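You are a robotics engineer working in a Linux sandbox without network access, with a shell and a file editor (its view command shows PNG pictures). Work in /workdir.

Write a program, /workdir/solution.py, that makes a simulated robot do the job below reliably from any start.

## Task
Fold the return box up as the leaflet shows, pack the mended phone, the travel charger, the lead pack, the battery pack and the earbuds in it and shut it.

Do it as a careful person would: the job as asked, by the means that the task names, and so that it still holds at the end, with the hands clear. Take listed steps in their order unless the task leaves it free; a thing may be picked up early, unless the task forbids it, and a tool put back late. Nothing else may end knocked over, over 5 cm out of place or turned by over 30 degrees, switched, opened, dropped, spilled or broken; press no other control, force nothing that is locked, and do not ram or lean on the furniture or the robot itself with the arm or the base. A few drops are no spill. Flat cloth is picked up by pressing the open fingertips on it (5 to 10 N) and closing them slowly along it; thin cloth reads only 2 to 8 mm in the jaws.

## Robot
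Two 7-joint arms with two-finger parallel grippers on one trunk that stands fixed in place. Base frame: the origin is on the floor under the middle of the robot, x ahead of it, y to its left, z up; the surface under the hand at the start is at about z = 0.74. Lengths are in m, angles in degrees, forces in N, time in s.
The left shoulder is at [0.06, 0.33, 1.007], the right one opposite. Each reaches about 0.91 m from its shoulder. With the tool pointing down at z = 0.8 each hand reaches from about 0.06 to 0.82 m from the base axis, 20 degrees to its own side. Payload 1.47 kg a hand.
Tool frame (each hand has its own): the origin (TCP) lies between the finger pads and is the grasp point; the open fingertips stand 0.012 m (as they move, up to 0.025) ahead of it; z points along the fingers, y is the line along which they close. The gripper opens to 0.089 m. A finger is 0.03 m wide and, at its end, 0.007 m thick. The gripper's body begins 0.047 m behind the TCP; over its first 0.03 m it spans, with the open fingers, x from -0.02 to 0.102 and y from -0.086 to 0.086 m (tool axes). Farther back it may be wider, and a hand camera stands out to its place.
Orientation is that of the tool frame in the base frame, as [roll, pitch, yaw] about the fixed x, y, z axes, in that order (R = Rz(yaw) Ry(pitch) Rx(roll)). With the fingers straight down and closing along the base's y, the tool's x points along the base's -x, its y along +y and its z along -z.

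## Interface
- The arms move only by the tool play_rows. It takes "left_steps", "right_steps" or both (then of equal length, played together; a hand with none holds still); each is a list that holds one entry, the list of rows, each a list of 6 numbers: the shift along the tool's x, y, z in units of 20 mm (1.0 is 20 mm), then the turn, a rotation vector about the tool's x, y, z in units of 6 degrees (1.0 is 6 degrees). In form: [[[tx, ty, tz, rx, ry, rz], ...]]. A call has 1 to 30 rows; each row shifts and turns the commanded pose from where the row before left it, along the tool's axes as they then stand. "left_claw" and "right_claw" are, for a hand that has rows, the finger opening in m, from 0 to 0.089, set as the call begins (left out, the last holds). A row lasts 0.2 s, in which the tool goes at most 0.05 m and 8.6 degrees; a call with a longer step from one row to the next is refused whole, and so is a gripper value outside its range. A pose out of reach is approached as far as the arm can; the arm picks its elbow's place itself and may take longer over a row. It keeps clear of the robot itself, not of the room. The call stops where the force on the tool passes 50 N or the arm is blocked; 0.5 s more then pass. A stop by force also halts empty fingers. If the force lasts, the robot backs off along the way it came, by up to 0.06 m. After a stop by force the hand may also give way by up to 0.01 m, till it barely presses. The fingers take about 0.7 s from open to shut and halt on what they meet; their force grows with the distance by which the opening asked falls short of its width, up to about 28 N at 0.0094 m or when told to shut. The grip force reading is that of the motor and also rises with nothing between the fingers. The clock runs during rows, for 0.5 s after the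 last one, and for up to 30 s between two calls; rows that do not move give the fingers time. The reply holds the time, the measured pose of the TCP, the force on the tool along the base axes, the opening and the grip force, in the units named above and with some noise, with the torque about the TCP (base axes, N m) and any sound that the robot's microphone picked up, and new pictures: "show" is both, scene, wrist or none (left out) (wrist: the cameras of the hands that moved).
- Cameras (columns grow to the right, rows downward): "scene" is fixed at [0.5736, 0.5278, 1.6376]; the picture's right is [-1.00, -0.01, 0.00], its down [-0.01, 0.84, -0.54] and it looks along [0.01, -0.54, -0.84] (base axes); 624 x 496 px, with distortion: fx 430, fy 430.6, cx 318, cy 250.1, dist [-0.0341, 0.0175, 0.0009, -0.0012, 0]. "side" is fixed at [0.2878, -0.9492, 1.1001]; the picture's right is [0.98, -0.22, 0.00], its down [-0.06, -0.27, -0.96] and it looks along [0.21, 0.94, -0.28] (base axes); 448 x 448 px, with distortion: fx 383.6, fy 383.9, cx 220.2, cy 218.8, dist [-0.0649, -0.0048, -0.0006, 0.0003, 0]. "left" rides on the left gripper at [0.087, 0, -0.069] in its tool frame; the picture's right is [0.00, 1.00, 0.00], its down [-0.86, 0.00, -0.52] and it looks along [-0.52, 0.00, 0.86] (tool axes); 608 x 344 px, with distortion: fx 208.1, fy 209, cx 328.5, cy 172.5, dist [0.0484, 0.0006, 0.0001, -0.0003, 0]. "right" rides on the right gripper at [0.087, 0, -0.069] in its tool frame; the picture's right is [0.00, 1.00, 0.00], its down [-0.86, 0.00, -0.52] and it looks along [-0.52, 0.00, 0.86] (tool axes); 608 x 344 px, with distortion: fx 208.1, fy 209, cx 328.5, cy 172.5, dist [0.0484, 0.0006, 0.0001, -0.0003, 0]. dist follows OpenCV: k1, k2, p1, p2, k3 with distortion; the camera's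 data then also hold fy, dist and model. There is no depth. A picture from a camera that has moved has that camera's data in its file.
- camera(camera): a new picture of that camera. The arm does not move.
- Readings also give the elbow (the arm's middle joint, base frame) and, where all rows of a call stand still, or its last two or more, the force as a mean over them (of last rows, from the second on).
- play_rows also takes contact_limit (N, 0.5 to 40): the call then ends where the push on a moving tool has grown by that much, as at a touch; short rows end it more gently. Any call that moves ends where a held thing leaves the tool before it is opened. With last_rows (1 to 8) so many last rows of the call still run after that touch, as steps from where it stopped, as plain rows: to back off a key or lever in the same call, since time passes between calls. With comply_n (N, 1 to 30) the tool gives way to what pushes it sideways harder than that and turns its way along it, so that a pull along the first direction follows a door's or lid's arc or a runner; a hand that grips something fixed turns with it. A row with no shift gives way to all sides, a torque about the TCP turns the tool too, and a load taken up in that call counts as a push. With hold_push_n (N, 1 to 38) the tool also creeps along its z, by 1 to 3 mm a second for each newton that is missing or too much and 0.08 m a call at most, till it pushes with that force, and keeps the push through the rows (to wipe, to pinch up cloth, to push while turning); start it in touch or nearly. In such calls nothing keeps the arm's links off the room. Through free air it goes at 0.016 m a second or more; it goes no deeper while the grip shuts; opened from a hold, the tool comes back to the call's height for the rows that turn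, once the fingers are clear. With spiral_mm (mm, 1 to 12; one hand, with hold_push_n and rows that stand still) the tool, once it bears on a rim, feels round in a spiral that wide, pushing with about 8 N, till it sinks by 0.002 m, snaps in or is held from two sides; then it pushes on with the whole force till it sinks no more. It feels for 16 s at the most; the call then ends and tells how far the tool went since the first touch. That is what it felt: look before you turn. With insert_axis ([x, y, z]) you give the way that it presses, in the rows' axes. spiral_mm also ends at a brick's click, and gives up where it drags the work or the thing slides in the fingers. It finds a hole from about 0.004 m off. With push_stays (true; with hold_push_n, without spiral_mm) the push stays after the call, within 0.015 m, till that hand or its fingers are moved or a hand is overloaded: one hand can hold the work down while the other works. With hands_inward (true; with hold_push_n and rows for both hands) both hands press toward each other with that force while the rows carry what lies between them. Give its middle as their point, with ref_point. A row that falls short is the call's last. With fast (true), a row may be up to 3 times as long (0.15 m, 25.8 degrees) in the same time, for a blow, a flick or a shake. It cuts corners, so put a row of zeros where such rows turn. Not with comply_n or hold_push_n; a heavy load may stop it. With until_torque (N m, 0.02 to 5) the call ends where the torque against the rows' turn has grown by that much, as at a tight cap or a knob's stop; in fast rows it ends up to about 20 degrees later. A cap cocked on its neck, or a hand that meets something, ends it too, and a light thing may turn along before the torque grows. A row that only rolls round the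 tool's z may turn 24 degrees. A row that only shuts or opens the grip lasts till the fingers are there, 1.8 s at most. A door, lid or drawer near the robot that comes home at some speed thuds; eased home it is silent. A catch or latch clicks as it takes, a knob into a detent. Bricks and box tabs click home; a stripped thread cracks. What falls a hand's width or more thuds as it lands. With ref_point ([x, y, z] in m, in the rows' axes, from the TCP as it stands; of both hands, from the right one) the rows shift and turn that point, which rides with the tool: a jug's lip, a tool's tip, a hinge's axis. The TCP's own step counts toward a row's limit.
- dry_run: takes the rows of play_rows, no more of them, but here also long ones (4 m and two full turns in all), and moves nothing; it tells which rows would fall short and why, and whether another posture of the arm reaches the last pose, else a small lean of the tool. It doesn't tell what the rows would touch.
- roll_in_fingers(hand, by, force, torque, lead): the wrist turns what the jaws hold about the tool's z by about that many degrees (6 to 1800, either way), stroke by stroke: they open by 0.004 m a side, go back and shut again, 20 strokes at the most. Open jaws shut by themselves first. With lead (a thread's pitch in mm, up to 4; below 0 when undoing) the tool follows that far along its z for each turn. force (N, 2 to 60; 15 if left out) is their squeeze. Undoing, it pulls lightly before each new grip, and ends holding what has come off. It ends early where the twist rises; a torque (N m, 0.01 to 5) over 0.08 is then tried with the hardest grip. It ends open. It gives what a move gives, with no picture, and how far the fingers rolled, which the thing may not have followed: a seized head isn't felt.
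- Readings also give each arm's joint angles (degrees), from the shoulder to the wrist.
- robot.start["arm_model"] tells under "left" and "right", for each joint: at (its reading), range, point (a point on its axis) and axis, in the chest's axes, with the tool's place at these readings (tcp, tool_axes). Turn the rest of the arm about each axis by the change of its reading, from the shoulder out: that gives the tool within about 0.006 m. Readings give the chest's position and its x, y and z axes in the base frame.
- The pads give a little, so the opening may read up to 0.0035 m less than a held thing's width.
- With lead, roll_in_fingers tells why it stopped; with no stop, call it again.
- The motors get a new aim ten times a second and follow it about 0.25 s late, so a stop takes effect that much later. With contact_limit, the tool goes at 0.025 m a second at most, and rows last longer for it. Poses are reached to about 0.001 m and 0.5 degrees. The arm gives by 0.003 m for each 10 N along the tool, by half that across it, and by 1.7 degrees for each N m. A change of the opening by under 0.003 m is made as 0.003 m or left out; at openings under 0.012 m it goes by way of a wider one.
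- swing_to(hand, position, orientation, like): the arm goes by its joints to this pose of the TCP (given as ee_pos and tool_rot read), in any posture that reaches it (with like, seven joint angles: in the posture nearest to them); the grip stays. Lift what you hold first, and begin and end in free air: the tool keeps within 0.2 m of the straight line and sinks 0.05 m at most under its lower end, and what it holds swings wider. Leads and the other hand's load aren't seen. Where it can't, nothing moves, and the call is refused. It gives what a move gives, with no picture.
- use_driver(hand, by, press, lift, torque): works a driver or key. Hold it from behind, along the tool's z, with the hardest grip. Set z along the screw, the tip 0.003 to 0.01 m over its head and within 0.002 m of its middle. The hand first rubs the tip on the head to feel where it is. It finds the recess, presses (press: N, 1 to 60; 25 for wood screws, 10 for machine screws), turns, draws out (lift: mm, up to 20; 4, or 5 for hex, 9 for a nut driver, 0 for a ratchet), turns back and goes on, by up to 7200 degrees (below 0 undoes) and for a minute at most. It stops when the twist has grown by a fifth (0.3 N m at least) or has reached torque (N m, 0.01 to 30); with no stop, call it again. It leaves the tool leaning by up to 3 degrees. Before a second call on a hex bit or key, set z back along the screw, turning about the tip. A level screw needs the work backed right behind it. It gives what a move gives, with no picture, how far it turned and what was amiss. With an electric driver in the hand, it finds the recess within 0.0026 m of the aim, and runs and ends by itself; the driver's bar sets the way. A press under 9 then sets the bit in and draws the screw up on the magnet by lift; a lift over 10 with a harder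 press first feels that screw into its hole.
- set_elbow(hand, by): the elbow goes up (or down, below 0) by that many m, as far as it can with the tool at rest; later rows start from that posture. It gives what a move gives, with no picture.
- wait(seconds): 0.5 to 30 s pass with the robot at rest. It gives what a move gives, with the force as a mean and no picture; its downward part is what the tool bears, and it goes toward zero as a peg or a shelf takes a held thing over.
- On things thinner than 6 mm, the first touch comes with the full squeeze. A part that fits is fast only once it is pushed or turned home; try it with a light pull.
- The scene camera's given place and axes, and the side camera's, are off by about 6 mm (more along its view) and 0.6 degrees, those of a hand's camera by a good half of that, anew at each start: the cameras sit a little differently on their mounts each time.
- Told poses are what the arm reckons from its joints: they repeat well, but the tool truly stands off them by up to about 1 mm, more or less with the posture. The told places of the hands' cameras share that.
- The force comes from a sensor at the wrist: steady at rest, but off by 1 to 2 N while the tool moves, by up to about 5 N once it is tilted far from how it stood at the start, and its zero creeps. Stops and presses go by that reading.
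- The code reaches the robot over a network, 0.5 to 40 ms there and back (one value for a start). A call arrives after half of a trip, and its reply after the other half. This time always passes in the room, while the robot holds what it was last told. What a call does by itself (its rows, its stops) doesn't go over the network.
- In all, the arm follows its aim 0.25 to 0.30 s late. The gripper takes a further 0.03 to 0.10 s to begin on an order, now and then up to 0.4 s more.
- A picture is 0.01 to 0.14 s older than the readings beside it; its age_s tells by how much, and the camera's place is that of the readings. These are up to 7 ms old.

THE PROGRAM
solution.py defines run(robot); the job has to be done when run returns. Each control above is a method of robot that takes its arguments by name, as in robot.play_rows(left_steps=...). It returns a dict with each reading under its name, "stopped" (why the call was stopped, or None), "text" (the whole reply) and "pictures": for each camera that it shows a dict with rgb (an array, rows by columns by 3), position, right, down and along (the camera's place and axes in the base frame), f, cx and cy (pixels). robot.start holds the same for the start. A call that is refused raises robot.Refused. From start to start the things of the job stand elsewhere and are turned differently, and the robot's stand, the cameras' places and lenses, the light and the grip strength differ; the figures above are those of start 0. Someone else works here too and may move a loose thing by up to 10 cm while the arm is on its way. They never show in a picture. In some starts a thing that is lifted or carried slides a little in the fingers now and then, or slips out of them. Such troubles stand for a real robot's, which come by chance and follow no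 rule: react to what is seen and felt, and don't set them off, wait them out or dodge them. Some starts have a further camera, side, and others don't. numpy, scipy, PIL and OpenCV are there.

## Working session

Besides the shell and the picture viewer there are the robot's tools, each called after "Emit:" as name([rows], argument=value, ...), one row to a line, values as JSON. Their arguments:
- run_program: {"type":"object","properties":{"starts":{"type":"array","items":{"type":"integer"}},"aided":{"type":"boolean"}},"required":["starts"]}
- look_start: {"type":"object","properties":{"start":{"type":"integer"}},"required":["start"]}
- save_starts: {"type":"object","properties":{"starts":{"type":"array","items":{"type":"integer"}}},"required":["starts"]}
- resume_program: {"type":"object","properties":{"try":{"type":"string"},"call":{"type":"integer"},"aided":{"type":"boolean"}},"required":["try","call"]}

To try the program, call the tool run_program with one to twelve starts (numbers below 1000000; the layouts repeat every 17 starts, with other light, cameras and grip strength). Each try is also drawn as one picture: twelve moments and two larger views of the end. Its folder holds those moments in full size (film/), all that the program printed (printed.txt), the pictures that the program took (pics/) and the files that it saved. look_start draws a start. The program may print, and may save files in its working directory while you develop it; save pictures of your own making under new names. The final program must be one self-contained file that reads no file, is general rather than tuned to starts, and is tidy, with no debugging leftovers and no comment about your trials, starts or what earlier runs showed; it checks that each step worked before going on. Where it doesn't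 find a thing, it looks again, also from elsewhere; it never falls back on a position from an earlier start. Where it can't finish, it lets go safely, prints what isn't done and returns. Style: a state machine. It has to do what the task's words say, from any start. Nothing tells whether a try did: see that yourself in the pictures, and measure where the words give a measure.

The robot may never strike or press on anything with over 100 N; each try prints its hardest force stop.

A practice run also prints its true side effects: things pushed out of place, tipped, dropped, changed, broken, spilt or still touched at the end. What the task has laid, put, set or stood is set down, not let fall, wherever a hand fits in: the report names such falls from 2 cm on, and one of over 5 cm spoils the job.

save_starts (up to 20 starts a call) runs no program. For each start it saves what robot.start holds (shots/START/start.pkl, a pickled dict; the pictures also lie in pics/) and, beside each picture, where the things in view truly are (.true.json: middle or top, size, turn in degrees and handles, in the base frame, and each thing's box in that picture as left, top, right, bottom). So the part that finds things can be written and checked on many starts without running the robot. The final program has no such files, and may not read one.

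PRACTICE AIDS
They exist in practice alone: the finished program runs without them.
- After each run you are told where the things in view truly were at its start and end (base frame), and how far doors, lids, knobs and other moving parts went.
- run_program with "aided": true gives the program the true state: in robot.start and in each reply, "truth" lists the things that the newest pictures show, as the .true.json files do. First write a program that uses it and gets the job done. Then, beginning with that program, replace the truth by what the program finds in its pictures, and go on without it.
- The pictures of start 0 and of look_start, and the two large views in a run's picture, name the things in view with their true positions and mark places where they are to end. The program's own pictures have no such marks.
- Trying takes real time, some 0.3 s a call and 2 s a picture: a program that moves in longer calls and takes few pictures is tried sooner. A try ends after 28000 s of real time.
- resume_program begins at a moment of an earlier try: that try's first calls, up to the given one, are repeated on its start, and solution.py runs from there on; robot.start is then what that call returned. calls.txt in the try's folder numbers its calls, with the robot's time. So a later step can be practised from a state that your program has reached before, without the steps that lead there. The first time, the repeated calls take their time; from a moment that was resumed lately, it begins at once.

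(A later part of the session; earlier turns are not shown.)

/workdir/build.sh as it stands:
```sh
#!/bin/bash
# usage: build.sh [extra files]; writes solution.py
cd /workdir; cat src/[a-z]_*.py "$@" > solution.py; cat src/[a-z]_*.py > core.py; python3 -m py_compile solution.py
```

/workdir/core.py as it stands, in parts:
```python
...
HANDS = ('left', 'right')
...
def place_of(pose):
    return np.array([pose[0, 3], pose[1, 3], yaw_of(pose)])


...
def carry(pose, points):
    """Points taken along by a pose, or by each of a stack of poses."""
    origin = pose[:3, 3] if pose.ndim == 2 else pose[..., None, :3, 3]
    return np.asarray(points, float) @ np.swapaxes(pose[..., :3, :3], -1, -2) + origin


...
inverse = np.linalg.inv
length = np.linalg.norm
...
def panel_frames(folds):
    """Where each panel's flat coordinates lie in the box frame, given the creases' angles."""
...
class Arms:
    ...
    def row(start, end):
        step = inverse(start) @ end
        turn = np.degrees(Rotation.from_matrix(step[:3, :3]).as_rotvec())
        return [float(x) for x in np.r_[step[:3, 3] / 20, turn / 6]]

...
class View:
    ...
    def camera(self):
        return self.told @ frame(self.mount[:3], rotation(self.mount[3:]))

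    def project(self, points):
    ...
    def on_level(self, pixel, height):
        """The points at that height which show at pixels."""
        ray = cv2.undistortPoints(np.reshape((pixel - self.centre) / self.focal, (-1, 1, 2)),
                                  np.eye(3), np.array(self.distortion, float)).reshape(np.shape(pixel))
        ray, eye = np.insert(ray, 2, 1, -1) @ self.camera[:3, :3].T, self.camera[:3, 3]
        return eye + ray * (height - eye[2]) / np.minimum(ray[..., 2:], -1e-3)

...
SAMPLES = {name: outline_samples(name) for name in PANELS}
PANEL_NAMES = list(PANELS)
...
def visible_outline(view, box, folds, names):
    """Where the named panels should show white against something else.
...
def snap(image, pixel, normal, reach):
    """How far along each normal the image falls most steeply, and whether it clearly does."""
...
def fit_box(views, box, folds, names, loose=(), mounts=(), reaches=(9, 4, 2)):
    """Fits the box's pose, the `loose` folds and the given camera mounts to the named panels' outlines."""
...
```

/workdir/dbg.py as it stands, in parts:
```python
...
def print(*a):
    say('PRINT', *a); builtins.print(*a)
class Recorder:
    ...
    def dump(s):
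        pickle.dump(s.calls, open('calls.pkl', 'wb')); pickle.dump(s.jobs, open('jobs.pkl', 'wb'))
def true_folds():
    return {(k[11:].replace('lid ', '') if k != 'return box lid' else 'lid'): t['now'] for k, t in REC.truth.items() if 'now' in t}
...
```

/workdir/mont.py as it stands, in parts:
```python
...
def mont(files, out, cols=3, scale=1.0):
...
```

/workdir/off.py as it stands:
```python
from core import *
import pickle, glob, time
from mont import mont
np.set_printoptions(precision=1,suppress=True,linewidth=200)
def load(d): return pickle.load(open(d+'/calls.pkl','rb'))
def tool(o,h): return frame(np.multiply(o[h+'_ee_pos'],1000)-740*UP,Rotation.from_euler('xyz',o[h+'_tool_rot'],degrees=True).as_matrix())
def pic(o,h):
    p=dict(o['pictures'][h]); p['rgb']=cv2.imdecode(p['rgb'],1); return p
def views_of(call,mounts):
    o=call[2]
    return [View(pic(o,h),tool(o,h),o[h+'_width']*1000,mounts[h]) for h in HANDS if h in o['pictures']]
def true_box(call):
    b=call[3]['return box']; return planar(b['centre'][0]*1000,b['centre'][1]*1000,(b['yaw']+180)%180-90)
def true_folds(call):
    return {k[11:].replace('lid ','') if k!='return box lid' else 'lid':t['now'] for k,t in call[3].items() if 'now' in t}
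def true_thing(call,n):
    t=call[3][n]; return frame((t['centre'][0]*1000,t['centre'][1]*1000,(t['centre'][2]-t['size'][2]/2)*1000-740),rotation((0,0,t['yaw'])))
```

```bash
cd /workdir && ls runs/038_start11 && grep -v '^#' runs/038_start11/log.txt | cut -c1-220
```

```text
calls.pkl
calls.txt
film
film.png
jobs.pkl
log.txt
pics
printed.txt
solution.py
  things {'mend': '2,0', 'trav': '2,1', 'earb': '3,1', 'lead': '2,1', 'batt': '2,0'}
  locate left side err [-1.9  0.3 -0.5] {}
  things {'mend': '2,0', 'trav': '2,1', 'earb': '0,0', 'lead': '0,0', 'batt': '2,0'}
STATE PARK left side call 18 18s [380.1   4.6  20.5] -> [380.1   4.6  20.5] [[5, -30, 33, 148, -1, 47, 57], [13, -13, 19, 139, 0, 33, 11]]
  plan travel charger 3 left 42 [104.6  -0.   -0. ] [280.  320.   14.6]
  inhand travel charger nominal err [ 0.4 -1.6 -0.5] seen err [ 0.9 -3.4 -3.2] tilt 0 [ 0.3 -0.4]
  placed travel charger [  -0.2    3.2 -179.6] tilt 0
  locate left side err [-2.1 -0.1 -0.6] {}
  things {'mend': '2,0', 'earb': '1,1', 'lead': '0,0', 'batt': '3,0', 'trav': '1,1'}
STATE SIDE left side call 36 41s [380.1   4.2  20.4]   [[2, -31, 36, 148, 2, 47, 56], [12, -12, 19, 139, 0, 33, 11]]
  track left side err [-2.1  1.2 -0.2] {}
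  track left side err [-2.8  1.6  0.2] {'left back ear': (0, -33), 'left front ear': (0, -33)}
  ASSIST box track left side [-2.8  1.6  0.2]
  locate left side err [-2.1 -0.1  0.4] {'left back ear': (81, 90)}
  things {'mend': '2,0', 'earb': '1,0', 'lead': '0,0', 'batt': '2,0', 'trav': '1,0'}
STATE SIDE right side call 68 101s [385.    2.2  20.4]   [[14, -27, 25, 148, -8, 47, 63], [12, -12, 19, 138, 1, 33, 10]]
  track right side err [-3.  -0.   0.7] {'left back ear': (81, 90)}
  track right side err [-4.4  0.8  0.3] {'left back ear': (81, 90), 'right front ear': (0, -34), 'right back ear': (0, -34)}
  ASSIST box track right side [-4.4  0.8  0.3]
  locate right side err [-1.5  0.1 -0.2] {'left back ear': (81, 90), 'right back ear': (81, 95)}
  things {'mend': '2,0', 'earb': '1,1', 'lead': '0,0', 'batt': '2,0', 'trav': '2,1'}
STATE SLIDE front wall call 98 160s [390.5   9.5  22.8] -> [389.  80.   4.] [[13, -26, 25, 146, -8, 47, 62], [20, -11, 10, 138, -3, 33, 13]]
  locate front wall err [-1.9 -2.2  0.6] {'left back ear': (81, 90), 'right back ear': (81, 95)}
  things {'mend': '2,0', 'earb': '2,2', 'lead': '4,0', 'batt': '3,0', 'trav': '2,2'}
STATE FRONT_WALL front wall call 108 174s [389.2  76.7   4.6]   [[7, -29, 16, 152, -2, 39, 27], [18, -8, 23, 133, -14, 39, 47]]
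  track front wall err [-0.5 -1.3  0.2] {'left back ear': (81, 90), 'right back ear': (81, 95)}
  track front wall err [-0.9 -1.2 -0.3] {'left back ear': (81, 90), 'right back ear': (81, 95)}
PRINT FRONT_WALL (front wall): the front wall does not come up
  locate front wall err [-1.1 -2.6  0.7] {'left back ear': (81, 90), 'right back ear': (81, 94), 'wall top': (3, 12)}
  things {'mend': '2,0', 'earb': '2,0', 'lead': '4,0', 'batt': '3,0', 'trav': '1,2'}
STATE FRONT_WALL front wall call 136 212s [396.   77.4   1.7]   [[8, -27, 14, 151, -3, 37, 27], [15, -8, 26, 132, -14, 40, 48]]
  track front wall err [-0.4 -0.5  0.2] {'left back ear': (81, 90), 'right back ear': (81, 94), 'wall top': (3, 12)}
  track front wall err [ 0.3 -1.1 -0.3] {'left back ear': (81, 90), 'right back ear': (81, 94), 'wall top': (3, 13)}
  locate front wall err [-1.2 -1.4  0.4] {'left back ear': (81, 90), 'right front ear': (75, 90), 'left front ear': (78, 90), 'right back ear': (81, 94)}
  things {'mend': '2,0', 'earb': '2,0', 'lead': '4,0', 'batt': '3,0', 'trav': '1,2'}
STATE FOLD left wing call 182 274s [395.8  76.7  -0.6]   [[1, -25, 20, 149, 2, 36, 18], [20, -7, 21, 131, -17, 41, 53]]
  track left wing err [-1.4 -0.2  0.5] {'left back ear': (81, 90), 'right front ear': (75, 90), 'left front ear': (78, 90), 'right back ear': (81, 94)}
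  locate left wing err [-1.4 -1.7  0.2] {'left back ear': (81, 90), 'right front ear': (75, 90), 'left front ear': (78, 90), 'right back ear': (81, 94)}
  things {'mend': '3,0', 'earb': '2,0', 'lead': '4,0', 'batt': '3,0', 'trav': '1,2'}
STATE FOLD right wing call 202 311s [396.6  77.3  -0.8]   [[3, -25, 19, 149, 2, 36, 20], [22, -8, 19, 133, -16, 40, 53]]
  track right wing err [-1.  -2.4  0.1] {'left back ear': (81, 90), 'right front ear': (75, 90), 'left front ear': (78, 90), 'right back ear': (81, 94)}
  locate right wing err [-0.8 -2.   0.7] {'left back ear': (81, 90), 'right front ear': (75, 90), 'left front ear': (78, 90), 'right back ear': (81, 94)}
  things {'mend': '3,0', 'earb': '2,0', 'lead': '4,0', 'batt': '3,0', 'trav': '1,2'}
STATE FOLD flap call 224 350s [396.2  76.   -0.3]   [[4, -25, 18, 150, 2, 36, 19], [24, -8, 17, 133, -16, 41, 53]]
  track flap err [-0.1 -1.9  0.2] {'left back ear': (81, 90), 'right front ear': (75, 90), 'left front ear': (78, 90), 'right back ear': (81, 94)}
  locate flap err [-1.2 -1.2  0.4] {'left back ear': (81, 90), 'right front ear': (75, 90), 'left front ear': (78, 90), 'right back ear': (81, 94)}
  things {'mend': '3,0', 'earb': '4,2', 'lead': '4,0', 'batt': '3,0', 'trav': '1,2'}
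STATE RAISE_LID raising the lid call 243 379s [396.8  76.9  -0.6]   [[1, -25, 20, 150, 3, 36, 18], [40, -7, 2, 132, -20, 41, 56]]
  locate raising the lid err [-1.  -2.5 -0. ] {'left back ear': (81, 90), 'right front ear': (75, 90), 'left front ear': (78, 90), 'right back ear': (81, 94)}
  things {'mend': '3,0', 'earb': '4,2', 'lead': '4,0', 'batt': '3,0', 'trav': '1,2'}
STATE PACK packing call 256 407s [396.9  74.5  -1. ]   [[30, -24, -8, 149, -17, 38, 33], [39, -7, 3, 133, -20, 42, 56]]
  plan mended phone 3 left 44 [17. -0. -0.] [420.9  74.1  -1. ]
  inhand mended phone nominal err [-0.   0.6 -0. ] seen err [ 0.1  6.  -6.8] tilt 0 [ 0.1 -3.6]
  placed mended phone [ 0.2 -5.1  0. ] tilt 0
  locate packing err [-1.1 -2.8 -0.1] {'left back ear': (81, 90), 'right front ear': (75, 90), 'left front ear': (78, 90), 'right back ear': (81, 94)}
  things {'earb': '2,0', 'lead': '3,0', 'batt': '3,0', 'trav': '1,2', 'mend': '1,0'}
STATE PACK packing call 274 432s [396.9  74.3  -1.1]   [[26, -24, -4, 149, -14, 37, 31], [36, -8, 6, 133, -19, 41, 55]]
  plan mended phone 5 left 44 [89.2 -0.  -0. ] [420.9  73.8  -1.1]
  inhand mended phone nominal err [ 0.2 -0.3 -0.5] seen err [ 0.2 -2.4 -1.9] tilt 0 [0.1 0. ]
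  placed mended phone [0.1 1.2 0.1] tilt 0
  locate packing err [-1.2 -2.6 -0.3] {'left back ear': (81, 90), 'right front ear': (75, 90), 'left front ear': (78, 90), 'right back ear': (81, 94)}
  things {'earb': '2,1', 'lead': '4,0', 'batt': '3,0', 'trav': '1,2', 'mend': '1,0'}
STATE PACK packing call 292 454s [396.7  74.4  -1.3]   [[22, -24, 0, 149, -12, 36, 30], [36, -8, 6, 133, -19, 41, 55]]
  plan travel charger 2 left 42 [106.7  -0.   -0. ] [374.4 105.9  88.7]
  inhand travel charger nominal err [1.8 0.4 0.3] seen err [ 3.2  0.4 -2.7] tilt 0 [ 1.2 -0.2]
  placed travel charger [   0.     2.4 -179.7] tilt 0
  locate packing err [-1.4 -2.5 -0.5] {'left back ear': (81, 90), 'right front ear': (75, 90), 'left front ear': (78, 90), 'right back ear': (81, 94)}
  things {'earb': '2,1', 'lead': '4,0', 'batt': '3,0', 'mend': '1,0', 'trav': '2,0'}
STATE PACK packing call 311 487s [396.6  74.5  -1.5]   [[24, -24, -2, 149, -13, 36, 30], [37, -8, 5, 134, -19, 41, 56]]
  plan earbuds 6 right 48 [-79.2  -0.   -0. ] [372.4  46.1  88.5]
  inhand earbuds nominal err [0.1 0.2 0.2] seen err [-2.8  0.2 -0.2] tilt 0 [-3. -0.]
  placed earbuds [-0.  -3.6 -0.5] tilt 0
  locate packing err [-1.3 -2.8 -0.4] {'left back ear': (81, 90), 'right front ear': (75, 90), 'left front ear': (78, 90), 'right back ear': (81, 94)}
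  ASSIST box locate packing [-1.3 -2.8 -0.4]
  things {'lead': '3,0', 'batt': '2,0', 'mend': '2,0', 'trav': '3,0', 'earb': '4,1'}
STATE PACK packing call 329 509s [398.  77.  -1.]   [[23, -24, 0, 149, -12, 37, 30], [32, -8, 9, 133, -19, 42, 55]]
  plan lead pack 3 right 68 [116.1  -0.   -0. ] [399.6  -1.   -1. ]
  inhand lead pack nominal err [-0.6  0.1 -0.3] seen err [-0.6 -3.5 -2. ] tilt 1 [-0.3  5.1]
  placed lead pack [  -0.7    3.  -180. ] tilt 0
  locate packing err [-0.9 -3.   0.2] {'left back ear': (81, 90), 'right front ear': (75, 90), 'left front ear': (78, 90), 'right back ear': (81, 94)}
  ASSIST box locate packing [-0.9 -3.   0.2]
  things {'batt': '3,0', 'mend': '2,0', 'trav': '3,0', 'earb': '3,1', 'lead': '3,0'}
STATE PACK packing call 347 534s [398.  77.  -1.]   [[21, -24, 1, 149, -12, 37, 29], [64, -8, -22, 132, -25, 42, 60]]
  plan battery pack 4 right 58 [-107.8   -0.    -0. ] [401.4 154.5  -1. ]
  inhand battery pack nominal err [ 0.4  1.6 -0.9] seen err [ 0.3 -0.6 -0.8] tilt 0 [ 0.1 -0.3]
  placed battery pack [  -0.4    0.5 -180. ] tilt 0
  locate packing err [-1.  -2.9  0. ] {'left back ear': (81, 90), 'right front ear': (75, 90), 'left front ear': (78, 90), 'right back ear': (81, 94)}
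  ASSIST box locate packing [-1.  -2.9  0. ]
  things {'mend': '2,0', 'trav': '3,0', 'earb': '3,1', 'lead': '3,0', 'batt': '1,0'}
STATE SHUT shutting the lid call 366 563s [398.  77.  -1.]   [[20, -24, 2, 149, -11, 36, 28], [60, -8, -18, 133, -24, 42, 58]]
  locate shutting the lid err [-1.  -4.9 -0.3] {'left back ear': (81, 89), 'right front ear': (75, 90), 'left front ear': (78, 90), 'right back ear': (81, 89)}
  ASSIST box locate shutting the lid [-1.  -4.9 -0.3]
STATE DONE [] call 386 602s [398.  78.  -1.]   [[6, -25, 15, 149, -1, 36, 21], [46, -7, -4, 132, -21, 42, 57]]
```

```bash
cd /workdir && cat mont.py; grep -n 'fold_front_wall\|engage' runs/038_start11/log.txt | cut -c1-200 | sed -n 1,140p
```

```text
import sys, cv2, numpy as np
def mont(files, out, cols=3, scale=1.0):
    ims=[cv2.imread(f) if isinstance(f,str) else f for f in files]
    ims=[cv2.resize(i,None,fx=scale,fy=scale,interpolation=cv2.INTER_CUBIC if scale>1 else cv2.INTER_AREA) for i in ims]
    h=max(i.shape[0] for i in ims); w=max(i.shape[1] for i in ims)
    rows=(len(ims)+cols-1)//cols
    M=np.zeros((rows*h,cols*w,3),np.uint8)
    for k,i in enumerate(ims):
        M[k//cols*h:k//cols*h+i.shape[0],k%cols*w:k%cols*w+i.shape[1]]=i
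        lab=files[k] if isinstance(files[k],str) else str(k)
        cv2.putText(M,lab[-26:],(k%cols*w+3,k//cols*h+12),0,0.4,(0,255,255),1)
    cv2.imwrite(out,M)
if __name__=='__main__':
    mont(sys.argv[4:],sys.argv[1],int(sys.argv[2]),float(sys.argv[3]))
35:#41 49s engage:1277 L(-16,179,3.0) F(0,-0,0) |  B(382,6,21)
36:#42 50s engage:1279 L(-16,179,3.2) F(0,-0,-0) |  B(382,6,21)
37:#43 51s engage:1283 L(-16,179,0.0) F(0,-0,0) |  B(382,6,21)
38:#44 52s engage:1283 L(-15,178,-0.1) F(-1,1,3) |  B(382,6,21)
39:#45 54s engage:1289 L(-15,172,-0.1) F(4,16,9) |  B(383,6,21)
40:#46 55s engage:1296 L(-15,172,0.0) F(1,9,2) |  B(383,6,21)
41:#47 56s engage:1296 L(-15,172,0.0) F(-1,10,3) |  B(383,6,21)
42:#48 57s engage:1296 L(-15,172,0.0) F(0,11,1) |  B(383,6,21)
67:#73 110s engage:1277 R(-15,-180,3.5) F(-1,-0,-0) | LS82 LBE90 LFE78 RBE1 WT1 B(388,2,20)
68:#74 111s engage:1279 R(-15,-180,3.7) F(-1,-0,-0) | LS82 LBE90 LFE78 RBE1 WT1 B(388,2,20)
69:#75 112s engage:1283 R(-16,-181,-0.2) F(-0,0,-0) | LS82 LBE90 LFE78 RBE1 WT1 B(388,2,20)
70:#76 113s engage:1283 R(-15,-180,0.0) F(-0,-1,2) | LS82 LBE90 LFE78 RBE1 WT1 B(388,2,20)
71:#77 114s engage:1289 R(-16,-173,0.2) F(-1,-11,3) | LS82 LBE90 LFE78 RBE1 WT1 B(388,2,20)
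72:#78 116s engage:1296 R(-16,-173,0.2) F(-0,-12,3) | LS82 LBE90 LFE78 RBE1 WT1 B(388,2,20)
108:#113 183s engage:1277 L(-175,63,2.4) F(0,0,-0) | LBE90 RFE72 RS81 LFE78 RBE95 WT1 B(391,80,4)
109:#114 184s engage:1279 L(-175,62,2.5) F(0,0,-0) | LBE90 RFE72 RS81 LFE78 RBE95 WT1 B(391,80,4)
110:#115 185s engage:1283 L(-175,63,-1.0) F(0,0,-0) | LBE90 RFE72 RS81 LFE78 RBE95 WT1 B(391,80,4)
111:#116 186s engage:1283 L(-176,63,-1.8) F(-3,0,1) | LBE90 RFE72 RS81 LFE78 RBE95 WT1 B(391,80,4)
112:#117 188s engage:1289 L(-175,64,-2.4) F(-29,0,13) | LBE90 RFE72 RS81 LFE78 RBE95 WT1 B(391,80,4)
113:#118 189s engage:1296 L(-174,62,0.8) F(0,0,-1) | LBE90 RFE72 RS81 LFE78 RBE95 WT1 B(391,80,4)
114:#119 190s engage:1296 L(-170,63,1.0) F(0,0,-0) | LBE90 RFE72 RS81 LFE78 RBE95 WT1 B(391,80,4)
115:#120 191s engage:1296 L(-169,63,0.6) F(-4,-0,-0) | LBE90 RFE72 RS81 LFE78 RBE95 WT1 B(391,80,4)
116:#121 194s fold_front_wall:1361 L(-151,66,38.6) F(-11,6,4) | LBE90 RFE72 RS81 LFE78 FW7 RBE95 WT17 IW15 B(395,80,3)
117:#122 195s fold_front_wall:1363 L(-177,63,23.8) F(0,0,-0) | LBE90 RFE72 RS81 LFE78 RBE95 WT1 IW-1 B(395,80,3)
119:#125 196s engage:1277 L(-175,63,1.6) F(1,0,-1) | LBE90 RFE72 RS81 LFE78 RBE95 WT1 IW-1 B(395,80,3)
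120:#126 198s engage:1279 L(-175,63,1.9) F(0,-0,-0) | LBE90 RFE72 RS81 LFE78 RBE95 WT1 IW-1 B(395,80,3)
121:#127 199s engage:1289 L(-168,63,0.4) F(-6,-1,1) | LBE90 RFE72 RS81 LFE78 RBE95 WT1 IW-1 B(395,80,3)
122:#128 201s fold_front_wall:1367 L(-153,67,32.0) F(-14,6,4) | LBE90 RFE72 RS81 LFE78 FW3 RBE95 WT17 IW14 B(398,80,1)
123:#129 204s fold_front_wall:1367 L(-54,62,77.8) F(0,0,-0) | LS89 RFE72 RS81 LFE78 RBE95 WT12 IW2 B(398,80,1)
124:#130 205s fold_front_wall:1369 L(-37,62,73.3) F(0,-0,-0) | LS89 LBE90 RFE72 RS81 LFE78 RBE95 WT12 B(398,80,1)
136:#141 221s engage:1277 L(-175,63,3.0) F(1,-0,-1) | LBE90 RFE72 RS81 LFE78 RBE94 WT12 IW2 B(399,81,1)
137:#142 222s engage:1279 L(-175,63,2.9) F(-0,0,-0) | LBE90 RFE72 RS81 LFE78 RBE94 WT12 IW2 B(399,81,1)
138:#143 223s engage:1283 L(-175,63,0.1) F(0,-0,-0) | LBE90 RFE72 RS81 LFE78 RBE94 WT11 IW2 B(399,81,1)
139:#144 225s engage:1283 L(-175,63,0.1) F(1,1,3) | LBE90 RFE72 RS81 LFE78 RBE94 WT11 IW2 B(399,81,1)
140:#145 226s engage:1289 L(-171,65,0.0) F(-18,4,12) | LBE90 RFE72 RS81 LFE78 RBE94 WT11 IW3 B(402,81,0)
141:#146 227s engage:1296 L(-170,65,1.2) F(-3,1,0) | LBE90 RFE72 RS81 LFE78 RBE94 WT12 IW4 B(402,81,0)
142:#147 228s engage:1296 L(-170,66,1.2) F(-7,-0,1) | LBE90 RFE72 RS81 LFE78 RBE94 WT12 IW4 B(403,81,0)
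143:#148 231s fold_front_wall:1361 L(-148,65,40.4) F(-5,1,1) | LBE90 RFE72 RS81 LFE78 FW9 RBE94 WT33 IW15 B(403,81,0)
144:#149 232s fold_front_wall:1363 L(-177,62,24.7) F(1,0,-0) | LBE90 RFE72 RS81 LFE78 RBE94 WT13 IW4 B(403,81,0)
146:#152 234s engage:1277 L(-176,62,3.3) F(-3,-2,0) | LBE90 RFE72 RS81 LFE78 RBE94 WT12 IW4 B(403,81,0)
147:#153 235s engage:1279 L(-176,62,3.3) F(-3,-1,0) | LBE90 RFE72 RS81 LFE78 RBE94 WT12 IW4 B(403,81,0)
148:#154 236s engage:1289 L(-172,66,-0.1) F(-15,4,6) | LBE90 RFE72 RS81 LFE78 RBE94 WT9 IW2 B(406,80,-1)
149:#155 237s engage:1296 L(-171,66,1.5) F(-6,1,1) | LBE90 RFE72 RS81 LFE78 RBE94 WT11 IW3 B(406,80,-1)
150:#156 238s engage:1296 L(-171,67,1.4) F(-9,0,2) | LBE90 RFE72 RS81 LFE78 RBE94 WT11 IW3 B(407,80,-2)
151:#157 240s fold_front_wall:1367 L(-151,67,35.5) F(-7,1,2) | LBE90 RFE72 RS81 LFE78 FW3 RBE94 WT35 IW16 B(407,80,-2)
152:#158 243s fold_front_wall:1367 L(-54,62,79.2) F(-1,1,1) | LS82 RFE83 RS76 LFE86 FW69 RBE94 WT48 IW13 B(407,80,-2)
153:#159 244s fold_front_wall:1369 L(-35,62,75.3) F(-1,-0,3) | LS82 RFE91 RS77 LFE88 FW84 RBE94 WT46 IW12 B(407,81,-2)
154:#160 245s fold_front_wall:1372 L(-66,62,74.9) F(-1,-0,1) w57.7 | LS82 RFE94 RS78 LFE90 FW88 RBE94 WT40 IW10 B(407,81,-2)
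155:#161 247s fold_front_wall:1373 L(-51,62,52.9) F(2,2,7) w59.2 | LS85 RFE95 RS85 LFE95 FW88 RBE94 WT68 IW18 B(407,81,-2)
156:#162 248s fold_front_wall:1376 L(-51,62,43.7) F(2,0,6) w59.2 | LS88 RFE89 RS88 LFE89 FW84 RBE94 WT82 IW21 B(407,81,-2)
157:#163 249s fold_front_wall:1376 L(-46,62,39.8) F(2,0,6) w49.6 | LS89 RFE89 RS89 LFE89 FW85 RBE94 WT88 IW22 B(407,81,-2)
158:#164 250s fold_front_wall:1376 L(-42,62,36.7) F(2,0,8) w41.2 | LS90 RFE89 RS90 LFE89 FW86 RBE94 WT92 IW23 B(407,81,-2)
159:#165 251s fold_front_wall:1376 L(-42,62,29.7) F(1,1,8) w38.1 | LS90 RFE90 RS90 LFE90 FW88 RBE94 WT98 IW32 B(407,81,-2)
160:#166 253s fold_front_wall:1376 L(-43,62,16.9) F(2,0,4) w38.1 | LS90 RFE90 RS90 LFE90 FW88 RBE94 WT97 IW50 B(407,81,-2)
161:#167 254s fold_front_wall:1376 L(-44,62,9.0) F(1,0,5) w37.5 | LS90 RFE90 RS90 LFE90 FW88 RBE94 WT98 IW52 B(407,81,-2)
162:#168 255s fold_front_wall:1376 L(-47,62,7.1) F(4,0,-0) w31.3 | LS90 RFE90 RS90 LFE90 FW89 RBE94 WT97 IW59 B(406,81,-2)
163:#169 256s fold_front_wall:1376 L(-49,62,7.5) F(6,1,0) w25.1 | LS90 RFE90 RS90 LFE90 FW89 RBE94 WT97 IW61 B(404,81,-1)
164:#170 257s fold_front_wall:1376 L(-52,62,7.6) F(6,-1,-0) w23.6 | LS90 RFE90 RS90 LFE90 FW89 RBE94 WT93 IW68 B(403,81,0)
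165:#171 259s fold_front_wall:1376 L(-55,62,7.9) F(4,-1,1) w19.5 | LS90 RFE90 RS90 LFE90 FW89 RBE94 WT82 IW84 B(402,81,0)
166:#172 260s fold_front_wall:1379 L(-58,62,8.1) F(-1,1,6) w11.5 | LS90 RFE90 RS90 LFE90 FW90 RBE94 WT70 IW107 B(403,81,0)
167:#173 262s fold_front_wall:1380 L(-59,62,7.8) F(-0,1,4) w9.3 | LS90 RFE90 RS90 LFE90 FW90 RBE94 WT71 IW109 B(403,81,0)
168:#174 264s fold_front_wall:1381 L(-59,62,8.2) F(0,0,-0) w30.4 | LS90 RFE90 RS90 LFE90 FW90 RBE94 WT78 IW101 B(403,81,0)
169:#175 264s fold_front_wall:1382 L(-60,63,79.4) F(-0,0,-1) w30.4 | LS90 RFE90 RS90 LFE90 FW90 RBE94 WT79 IW100 B(403,81,0)
170:#176 268s fold_front_wall:1383 L(-58,0,79.7) F(0,0,-0) R(45,-123,171.6) F(0,-1,-0) | LS90 LBE90 RFE90 RS90 LFE90 FW90 RBE94 WT79 IW100 B(398,78,-1)
171:#177 269s fold_front_wall:1384 L(-58,0,54.8) F(-0,0,-0) | LS90 LBE90 RFE90 RS90 LFE90 FW90 RBE94 WT79 IW100 B(398,78,-1)
172:#178 271s fold_front_wall:1385 L(-57,-0,50.1) F(-1,3,13) heard: click, click | LS90 LBE90 RFE90 RS90 LFE90 FW90 RBE94 WT85 IW94 B(398,78,-1)
181:#187 282s engage:1277 L(179,166,3.5) F(0,0,-0) | LS90 LBE90 RS90 RBE94 B(400,79,-1)
182:#188 283s engage:1279 L(179,166,3.5) F(0,0,-0) | LS90 LBE90 RS90 RBE94 B(400,79,-1)
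183:#189 285s engage:1283 L(179,166,-0.2) F(0,0,-0) | LS90 LBE90 RS90 RBE94 B(400,79,-1)
184:#190 286s engage:1283 L(179,166,-0.3) F(-1,0,2) | LS90 LBE90 RS90 RBE94 B(400,79,-1)
185:#191 287s engage:1289 L(179,161,0.2) F(-2,11,3) | LS90 LBE90 RS90 RBE94 B(400,79,-1)
186:#192 288s engage:1296 L(179,161,0.2) F(1,11,2) | LS90 LBE90 RS90 RBE94 B(400,79,-1)
201:#207 319s engage:1277 R(178,-167,3.6) F(-0,-0,-0) | LS90 LBE90 RS90 LLW94 RBE94 B(399,79,-1)
202:#208 320s engage:1279 R(178,-167,3.7) F(-0,-0,-0) | LS90 LBE90 RS90 LLW94 RBE94 B(400,79,-1)
203:#209 322s engage:1283 R(178,-167,-0.1) F(-0,0,-0) | LS90 LBE90 RS90 LLW94 RBE94 B(400,79,-1)
204:#210 324s engage:1283 R(179,-167,-0.3) F(-1,-0,3) | LS90 LBE90 RS90 LLW94 RBE94 B(400,79,-1)
205:#211 325s engage:1289 R(179,-159,-0.1) F(-3,-8,4) | LS90 LBE90 RS90 LLW94 RBE94 B(400,79,-1)
206:#212 326s engage:1296 R(179,-159,0.0) F(-1,-9,2) | LS90 LBE90 RS90 LLW94 RBE94 B(400,79,-1)
207:#213 327s engage:1296 R(179,-159,0.0) F(-2,-11,3) | LS90 LBE90 RS90 LLW94 RBE94 B(400,79,-1)
208:#214 328s engage:1296 R(179,-159,0.0) F(0,-11,2) | LS90 LBE90 RS90 LLW94 RBE94 B(400,79,-1)
223:#229 359s engage:1277 L(273,11,2.9) F(0,0,-1) | LS90 LBE90 RS90 LLW94 RBE94 RLW92 B(400,81,-1)
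224:#230 361s engage:1279 L(274,11,2.4) F(0,0,-0) | LS90 LBE90 RS90 LLW94 RBE94 RLW92 B(400,81,-1)
225:#231 362s engage:1283 L(274,11,0.0) F(-0,-1,2) | LS90 LBE90 RS90 LLW94 RBE94 RLW92 B(400,81,-1)
226:#232 363s engage:1289 L(265,12,2.4) F(12,-2,-1) | LS90 LBE90 RS90 LLW94 RBE94 LF4 RLW92 B(400,81,-1)
227:#233 364s engage:1296 L(265,12,2.5) F(12,-1,-1) | LS90 LBE90 RS90 LLW94 RBE94 LF4 RLW92 B(400,81,-1)
228:#234 365s engage:1296 L(265,12,2.5) F(13,-0,-0) | LS90 LBE90 RS90 LLW94 RBE94 LF4 RLW92 B(400,81,-1)
```

```bash
cd /workdir && ./build.sh dbg.py && cat > t7.py <<'EOF'
from off import *
c=load('runs/038_start11')
cams=[i for i,x in enumerate(c) if x[2]['pictures'] and any(h in x[2]['pictures'] for h in HANDS)]
print(len(cams),cams)
m={h:np.zeros(6) for h in HANDS}
V={i:views_of(c[i],m) for i in cams if i<256}
# mounts from truth
def marks(v,i,reach):
    box,f=true_box(c[i]),true_folds(c[i]); fr=panel_frames(f)
    idx,flat,px,nm=visible_outline(v,box,f,PANEL_NAMES)
    off,found=snap(v.white,px,nm,reach)
    F=box@np.array([fr[n] for n in PANEL_NAMES])
    pts=np.einsum('nij,nj->ni',F[idx,:3,:3],flat)+F[idx,:3,3]
    return pts[found],(px+off[:,None]*nm)[found],nm[found],idx[found]
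for h in HANDS:
    vs=[(v,i) for i in V for v in V[i] if v.mount is m[h]]
    for reach in (8,4,2):
        M=[marks(v,i,reach) for v,i in vs]
        def f(x):
            m[h][:]=x
            return np.concatenate([np.sum((v.project(p)-t)*n,1) for (v,i),(p,t,n,_) in zip(vs,M)])
        r=least_squares(f,m[h].copy(),loss='cauchy',f_scale=reach/4,x_scale='jac'); m[h][:]=r.x
    print(h,np.round(m[h],2),np.std(r.fun))
job=pickle.loads(pickle.load(open('runs/038_start11/jobs.pkl','rb'))[18][1]); print({h:np.round(x,2) for h,x in job['mounts'].items()})
pickle.dump(m,open('/tmp/m38.pkl','wb'))
for a,b in zip(cams,cams[1:]):
    if b==a+1 and a in V and b in V:
        box,_=fit_box(V[a]+V[b],true_box(c[b]),true_folds(c[b]),PANEL_NAMES)
        print(a,place_of(inverse(true_box(c[b]))@box))
EOF
python3 t7.py
```

```text
88 [0, 4, 5, 7, 8, 10, 11, 13, 14, 17, 18, 22, 27, 32, 35, 36, 39, 40, 55, 56, 67, 68, 71, 72, 85, 86, 97, 98, 107, 108, 111, 112, 123, 124, 135, 136, 139, 140, 150, 151, 181, 182, 185, 186, 201, 202, 205, 206, 223, 224, 227, 228, 242, 243, 255, 256, 260, 265, 270, 273, 274, 278, 283, 288, 291, 292, 296, 302, 307, 310, 311, 315, 320, 325, 328, 329, 333, 338, 343, 346, 347, 351, 357, 362, 365, 366, 385, 386]
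left [ 4.8  0.3 -3.7  0.1 -0.1 -0.1] 0.8610652307725506
right [ 0.6 -3.   0.6 -0.3  0.2 -0.4] 0.8943812921967016
{'left': array([ 4.7,  1.8, -3.9,  0.2, -0.1, -0.1]), 'right': array([ 1.4, -2.3,  1. , -0.4,  0.1, -0.4])}
4 [-1.6  0.2 -0.4]
7 [-0.2  0.1 -0.5]
10 [-0.8  0.9 -0.5]
13 [-1.4  0.6 -0.5]
17 [-0.6  0.5 -0.5]
35 [-0.7  0.2 -0.5]
39 [-2.5 -0.1 -0.2]
55 [-2.6  0.7  0.1]
67 [-0.8  0.3  0.4]
71 [-1.5  1.   0.3]
85 [-1.5  0.6  0.3]
97 [-0.2  0.6 -0.3]
107 [-0.3 -0.3  0.2]
111 [-0.1 -0.4 -0. ]
123 [-0.2 -0.2 -0.6]
135 [ 0.4 -0.7  0.3]
139 [-0.7  0.1  0.2]
150 [-0.2 -0.4 -0.4]
181 [-0.  -0.3  0.3]
185 [-0.5  0.6  0.4]
201 [ 0.  -0.7  0.1]
205 [ 0.  -1.1  0.1]
223 [ 0.7 -0.1  0.3]
227 [-0.2 -0.9 -0.2]
242 [-0.  -0.1  0.3]
```

```bash
cd /workdir && cat >> t7.py <<'EOF'
from collections import defaultdict
R=defaultdict(list)
for i in V:
  for v in V[i]:
    box,f=true_box(c[i]),true_folds(c[i]); fr=panel_frames(f)
    idx,flat,px,nm=visible_outline(v,box,f,PANEL_NAMES)
    off,found=snap(v.white,px,nm,3)
    for k,fl,o,ok,p in zip(idx,flat,off,found,px):
        if not ok: continue
        n=PANEL_NAMES[k]; pts,nrm,cr=SAMPLES[n]; j=np.argmin(length(pts[:,:2]-fl[:2],axis=1))
        d=length(carry(box@fr[n],fl)-v.camera[:3,3])
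        R[(n,tuple(np.round(nrm[j,:2]).astype(int).tolist()),round(f.get(n,0)/30)*30)].append((o,o*d/208))
for k in sorted(R):
    if len(R[k])>60: a=np.array(R[k]); print(k,len(a),np.round(np.median(a,0),2),np.round(a.std(0),2))
def draw(v,box,f):
    im=np.clip(v.colour*np.array([150,115,75]),0,255).astype(np.uint8)[...,::-1].copy(); im=cv2.resize(im,None,fx=2,fy=2,interpolation=cv2.INTER_CUBIC)
    idx,flat,px,nm=visible_outline(v,box,f,PANEL_NAMES); off,found=snap(v.white,px,nm,3)
    for p,n,o,ok in zip(px,nm,off,found):
        cv2.circle(im,tuple(np.round(p*2+0.5).astype(int)),1,(0,0,255),-1)
        if ok: cv2.circle(im,tuple(np.round((p+n*o)*2+0.5).astype(int)),1,(0,200,0),-1)
    return im
mont([draw(V[i][0],true_box(c[i]),true_folds(c[i])) for i in (39,40)],'v/a.png',1)
EOF
python3 t7.py | tail -n +30
```

```text
('back wall', (0, -1), 0) 146 [0.4 0.6] [0.8 0.7]
('back wall', (0, 1), 0) 175 [0.5 0.8] [0.7 0.6]
('flap', (0, -1), 0) 130 [0.9 1.4] [1.  1.6]
('flap', (0, 1), 0) 138 [0.4 0.5] [1.1 1.7]
('flap', (1, 0), 0) 259 [-0.4 -0.5] [0.7 1.3]
('inner wall', (-1, 0), 0) 210 [1.  1.7] [0.7 1.5]
('inner wall', (0, -1), 0) 112 [-1.1 -1.9] [0.9 1.9]
('inner wall', (0, 1), 0) 134 [0.7 0.8] [0.8 1.5]
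('left back ear', (0, 1), 0) 117 [-0.5 -0.9] [0.7 0.9]
('left back ear', (1, 0), 0) 61 [-0. -0.] [0.9 1.4]
('left front ear', (0, 1), 0) 90 [0.5 0.9] [0.6 1.2]
('left side', (0, 1), 0) 259 [0.2 0.3] [0.6 1.2]
('left side', (0, 1), 90) 231 [-0.1 -0.1] [0.6 0.7]
('left wing', (-1, 1), 0) 90 [0.7 1.2] [0.8 1.4]
('left wing', (0, 1), 0) 242 [0.2 0.5] [0.9 1.4]
('left wing', (1, 0), 0) 137 [-0. -0.] [0.6 1.1]
('lid', (0, -1), 0) 68 [0. 0.] [1.2 1.8]
('lid', (0, 1), 0) 74 [-0.1 -0.1] [1.3 1.9]
('lid', (1, 0), 0) 63 [0.6 1.1] [1.  1.8]
('right back ear', (0, -1), 0) 139 [-0.6 -1. ] [0.8 0.8]
('right back ear', (1, 0), 0) 62 [-1.5 -2.5] [0.6 1.4]
('right front ear', (0, -1), 0) 104 [-0.6 -1.1] [0.7 1.3]
('right side', (0, -1), 0) 277 [-0.3 -0.6] [0.6 0.7]
('right side', (0, -1), 90) 179 [0.1 0.2] [0.7 0.8]
('right wing', (-1, -1), 0) 105 [0.9 1.5] [0.9 1.4]
('right wing', (0, -1), 0) 258 [0.6 0.9] [0.8 1.4]
('right wing', (1, 0), 0) 150 [-0.1 -0.2] [0.8 1.2]
('wall top', (1, 0), 90) 198 [-0.1 -0.1] [0.2 0.4]
```

View /workdir/v/a.png

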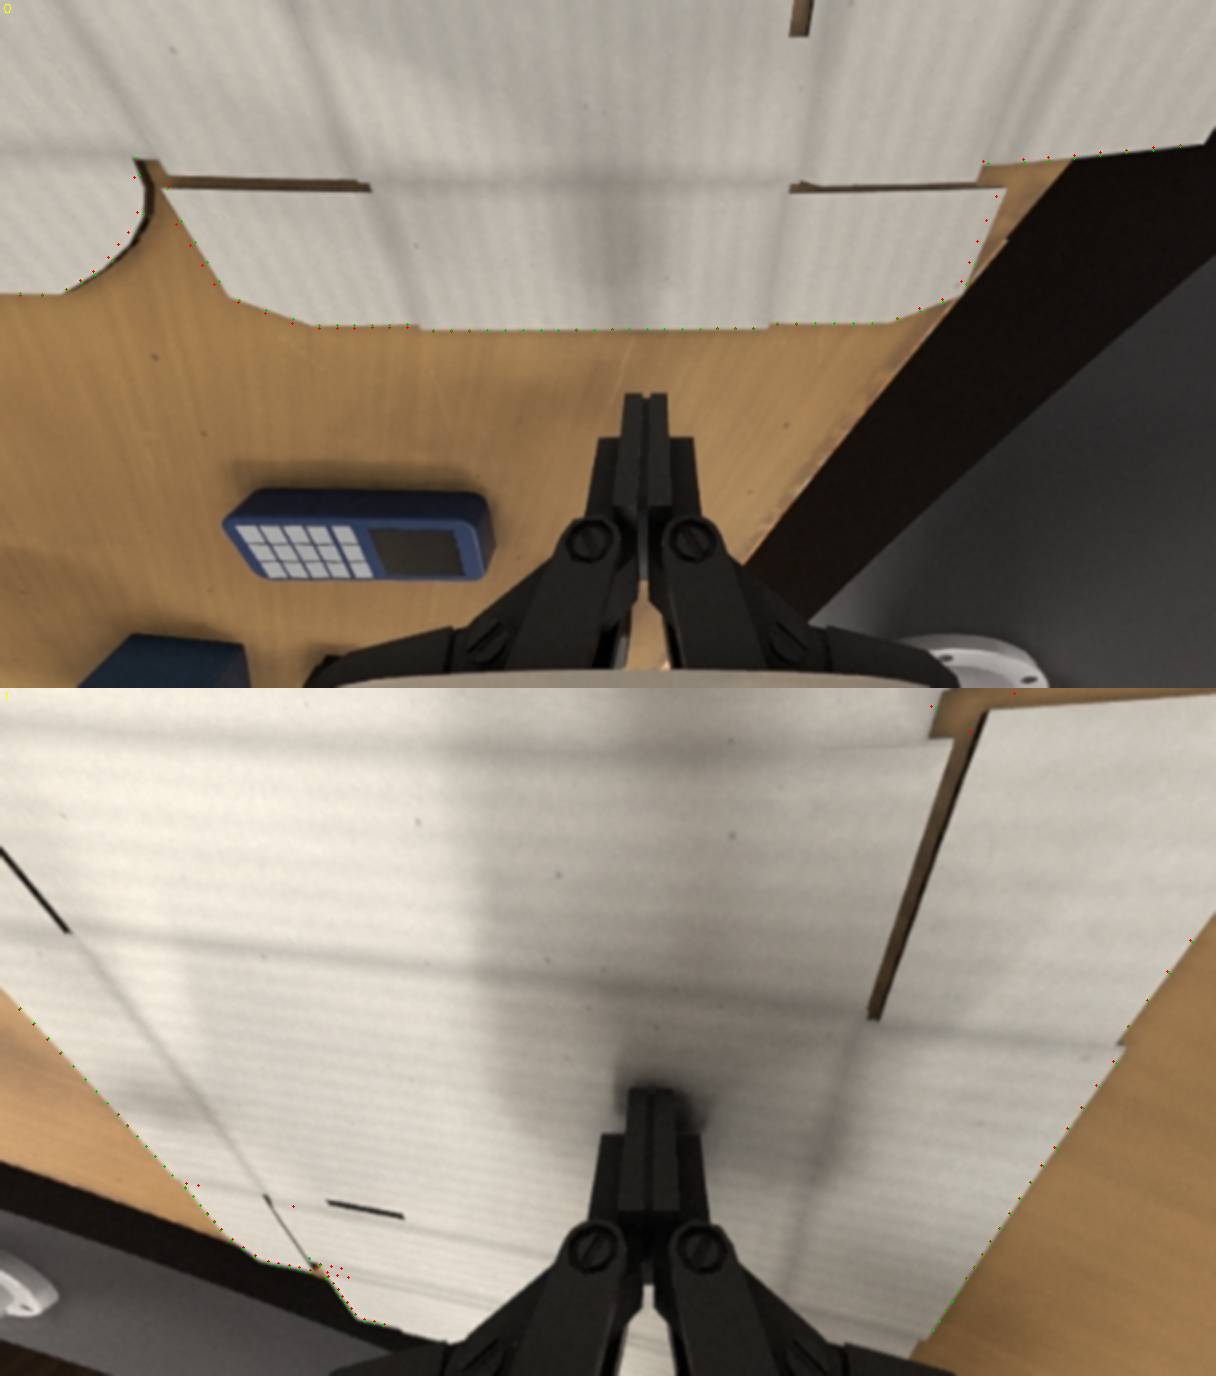

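```bash
cd /workdir && cat > t8.py <<'EOF'
from off import *
from collections import defaultdict
import sys
R=defaultdict(list); E=[]
for d in sorted(glob.glob('runs/036_start*'))+['runs/038_start11']:
    c=load(d)
    if len(c)<5: continue
    m={h:np.zeros(6) for h in HANDS}
    ids=range(5) if '036' in d else (0,4,5,7,8,10,11,13,14,17,18,35,36,39,40)
    V=sum((views_of(c[i],m) for i in ids),[])
    tb=true_box(c[0])
    box,_=fit_box(V,tb,{},PANEL_NAMES,mounts=list(m.values()))
    e=place_of(inverse(tb)@box); E.append(e); print(d,e,c[0][3]['return box']['size'])
    for v in V:
        idx,flat,px,nm=visible_outline(v,box,{},PANEL_NAMES)
        off,found=snap(v.white,px,nm,5)
        P=carry(inverse(box),v.on_level(px+off[:,None]*nm,flat[:,2].mean() if len(flat) else 0)) if len(px) else []
        for k,fl,o,ok,p,n2 in zip(idx,flat,off,found,px,nm):
            if not ok: continue
            n=PANEL_NAMES[k]; pts,nrm,cr=SAMPLES[n]; j=np.argmin(length(pts[:,:2]-fl[:2],axis=1))
            a,b=v.project(carry(box,[fl,fl+nrm[j]])); s=(b-a)@n2
            if s>0.7: R[(n,j)].append(o/s)
print(np.mean(E,0),np.std(E,0))
for n in PANEL_NAMES:
    pts,nrm,cr=SAMPLES[n]; row=[]
    for j in range(len(pts)):
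        if len(R[(n,j)])>=4: row.append((tuple(np.round(nrm[j,:2],1)),np.median(R[(n,j)]),len(R[(n,j)])))
    for k,g in itertools.groupby(row,key=lambda r:r[0]):
        g=list(g); print(n,[float(x) for x in k],sum(r[2] for r in g),np.array([r[1] for r in g]))
EOF
python3 t8.py
```

```text
runs/036_start17 [-0.1 -0.8  0.5] [0.223, 0.123, 0.003]
runs/036_start19 [-0.5 -0.5 -0.2] [0.223, 0.123, 0.003]
runs/036_start20 [-1.2  0.7 -0.5] [0.223, 0.123, 0.003]
runs/036_start21 [-0.7  0.3 -0.3] [0.223, 0.123, 0.003]
runs/036_start22 [-1.6 -0.4 -0.2] [0.223, 0.123, 0.003]
runs/036_start23 [-1.   0.9  0.3] [0.223, 0.123, 0.003]
runs/036_start24 [-1.4 -0.3  0.3] [0.223, 0.123, 0.003]
runs/036_start25 [-1.6  0.9  0. ] [0.223, 0.123, 0.003]
runs/036_start29 [-0.5  0.8  0.4] [0.223, 0.123, 0.003]
runs/036_start31 [-0.2  0.4  0.1] [0.223, 0.123, 0.003]
runs/038_start11 [-1.8  0.6 -0.5] [0.223, 0.123, 0.003]
[-1.   0.2 -0. ] [0.6 0.6 0.3]
front wall [-1.0, -0.0] 21 [-0.7 -0.8]
wall top [-0.0, 1.0] 11 [-2.8]
wall top [-0.0, -1.0] 12 [-2.3]
inner wall [-0.0, 1.0] 196 [-0.  -0.1 -0.3 -0.3 -0.5 -0.5 -0.7]
inner wall [-1.0, -0.0] 824 [ 0.1  0.1  0.1  0.1  0.9  3.1  3.1  3.1  3.1  3.   0.3  0.1  0.1  0.1  0.   0.   0.1 -0.  -0.  -0.   0.   0.1  0.   0.   0.2  2.9  3.   3.1  3.1  3.   1.   0.1  0.1  0.1  0.1]
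inner wall [-0.0, -1.0] 163 [-0.7 -0.6 -0.5 -0.3 -0.2 -0.1  0. ]
lid [0.0, 1.0] 89 [0.4 0.3]
lid [1.0, 0.0] 72 [1.2 1.2]
lid [0.0, -1.0] 89 [0.2 0.3]
flap [0.3, 1.0] 217 [1.3 1.2 1.  0.9 0.7 0.5]
flap [1.0, 0.0] 4 [0.1]
flap [0.3, -1.0] 222 [0.5 0.8 1.  1.1 1.2 1.4]
left side [1.0, -0.0] 11 [0.1]
left side [-0.0, 1.0] 824 [-0.2 -0.2 -0.2 -0.1 -0.1 -0.  -0.1 -0.1 -0.1 -0.1 -0.  -0.  -0.1 -0.1 -0.  -0.1 -0.1 -0.1 -0.2]
left side [-1.0, -0.0] 5 [4.4]
left front ear [-0.0, 1.0] 196 [-0.6 -0.5 -0.4 -0.4 -0.4 -0.4]
left front ear [-0.5, 0.9] 31 [-0.4 -0.2 -0.1]
left front ear [-1.0, -0.0] 124 [0.8 1.  1.  1.  0.9]
left back ear [0.0, 1.0] 281 [-0.6 -0.6 -0.6 -0.6 -0.6 -0.6]
left back ear [0.5, 0.9] 177 [-0.5 -0.1  0.3]
left back ear [1.0, 0.0] 235 [0.1 0.1 0.1 0.1 0.1]
left back ear [0.0, -1.0] 53 [-0.7]
left wing [0.9, 0.4] 217 [0.7 0.7 0.7 0.7 0.8 0.7]
left wing [-0.0, 1.0] 338 [0.5 0.5 0.4 0.4 0.4 0.5 0.4]
left wing [-0.5, 0.9] 148 [0.3 0.4 0.5]
left wing [-0.6, 0.8] 150 [0.5 0.8 0.4]
left wing [-0.8, 0.7] 53 [-0.1]
left wing [-1.0, 0.2] 37 [-0.5]
right side [0.0, -1.0] 639 [-0.2 -0.2 -0.1 -0.2 -0.1 -0.1 -0.1 -0.1 -0.1 -0.1 -0.1 -0.  -0.1 -0.  -0.   0.   0.  -0.  -0.1]
right side [-1.0, 0.0] 5 [4.8]
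right front ear [0.0, -1.0] 161 [-0.5 -0.4 -0.3 -0.2 -0.3 -0.2]
right front ear [-0.5, -0.9] 20 [-0.6 -0.4 -0.4]
right front ear [-1.0, 0.0] 126 [1.1 1.  1.  1.  1. ]
right back ear [-0.0, -1.0] 273 [-0.6 -0.6 -0.6 -0.6 -0.7 -0.6]
right back ear [0.5, -0.9] 173 [-0.6 -0.2  0.2]
right back ear [1.0, -0.0] 238 [ 0.   0.   0.1  0.  -0.1]
right back ear [-0.0, 1.0] 55 [-0.6]
right wing [0.9, -0.4] 216 [0.7 0.7 0.8 0.7 0.7 0.8]
right wing [0.0, -1.0] 328 [0.3 0.4 0.4 0.4 0.4 0.5 0.4]
right wing [-0.5, -0.9] 141 [0.2 0.3 0.3]
right wing [-0.6, -0.8] 137 [0.3 0.6 0.4]
right wing [-0.8, -0.7] 45 [0.]
right wing [-1.0, -0.2] 36 [-0.4]
```

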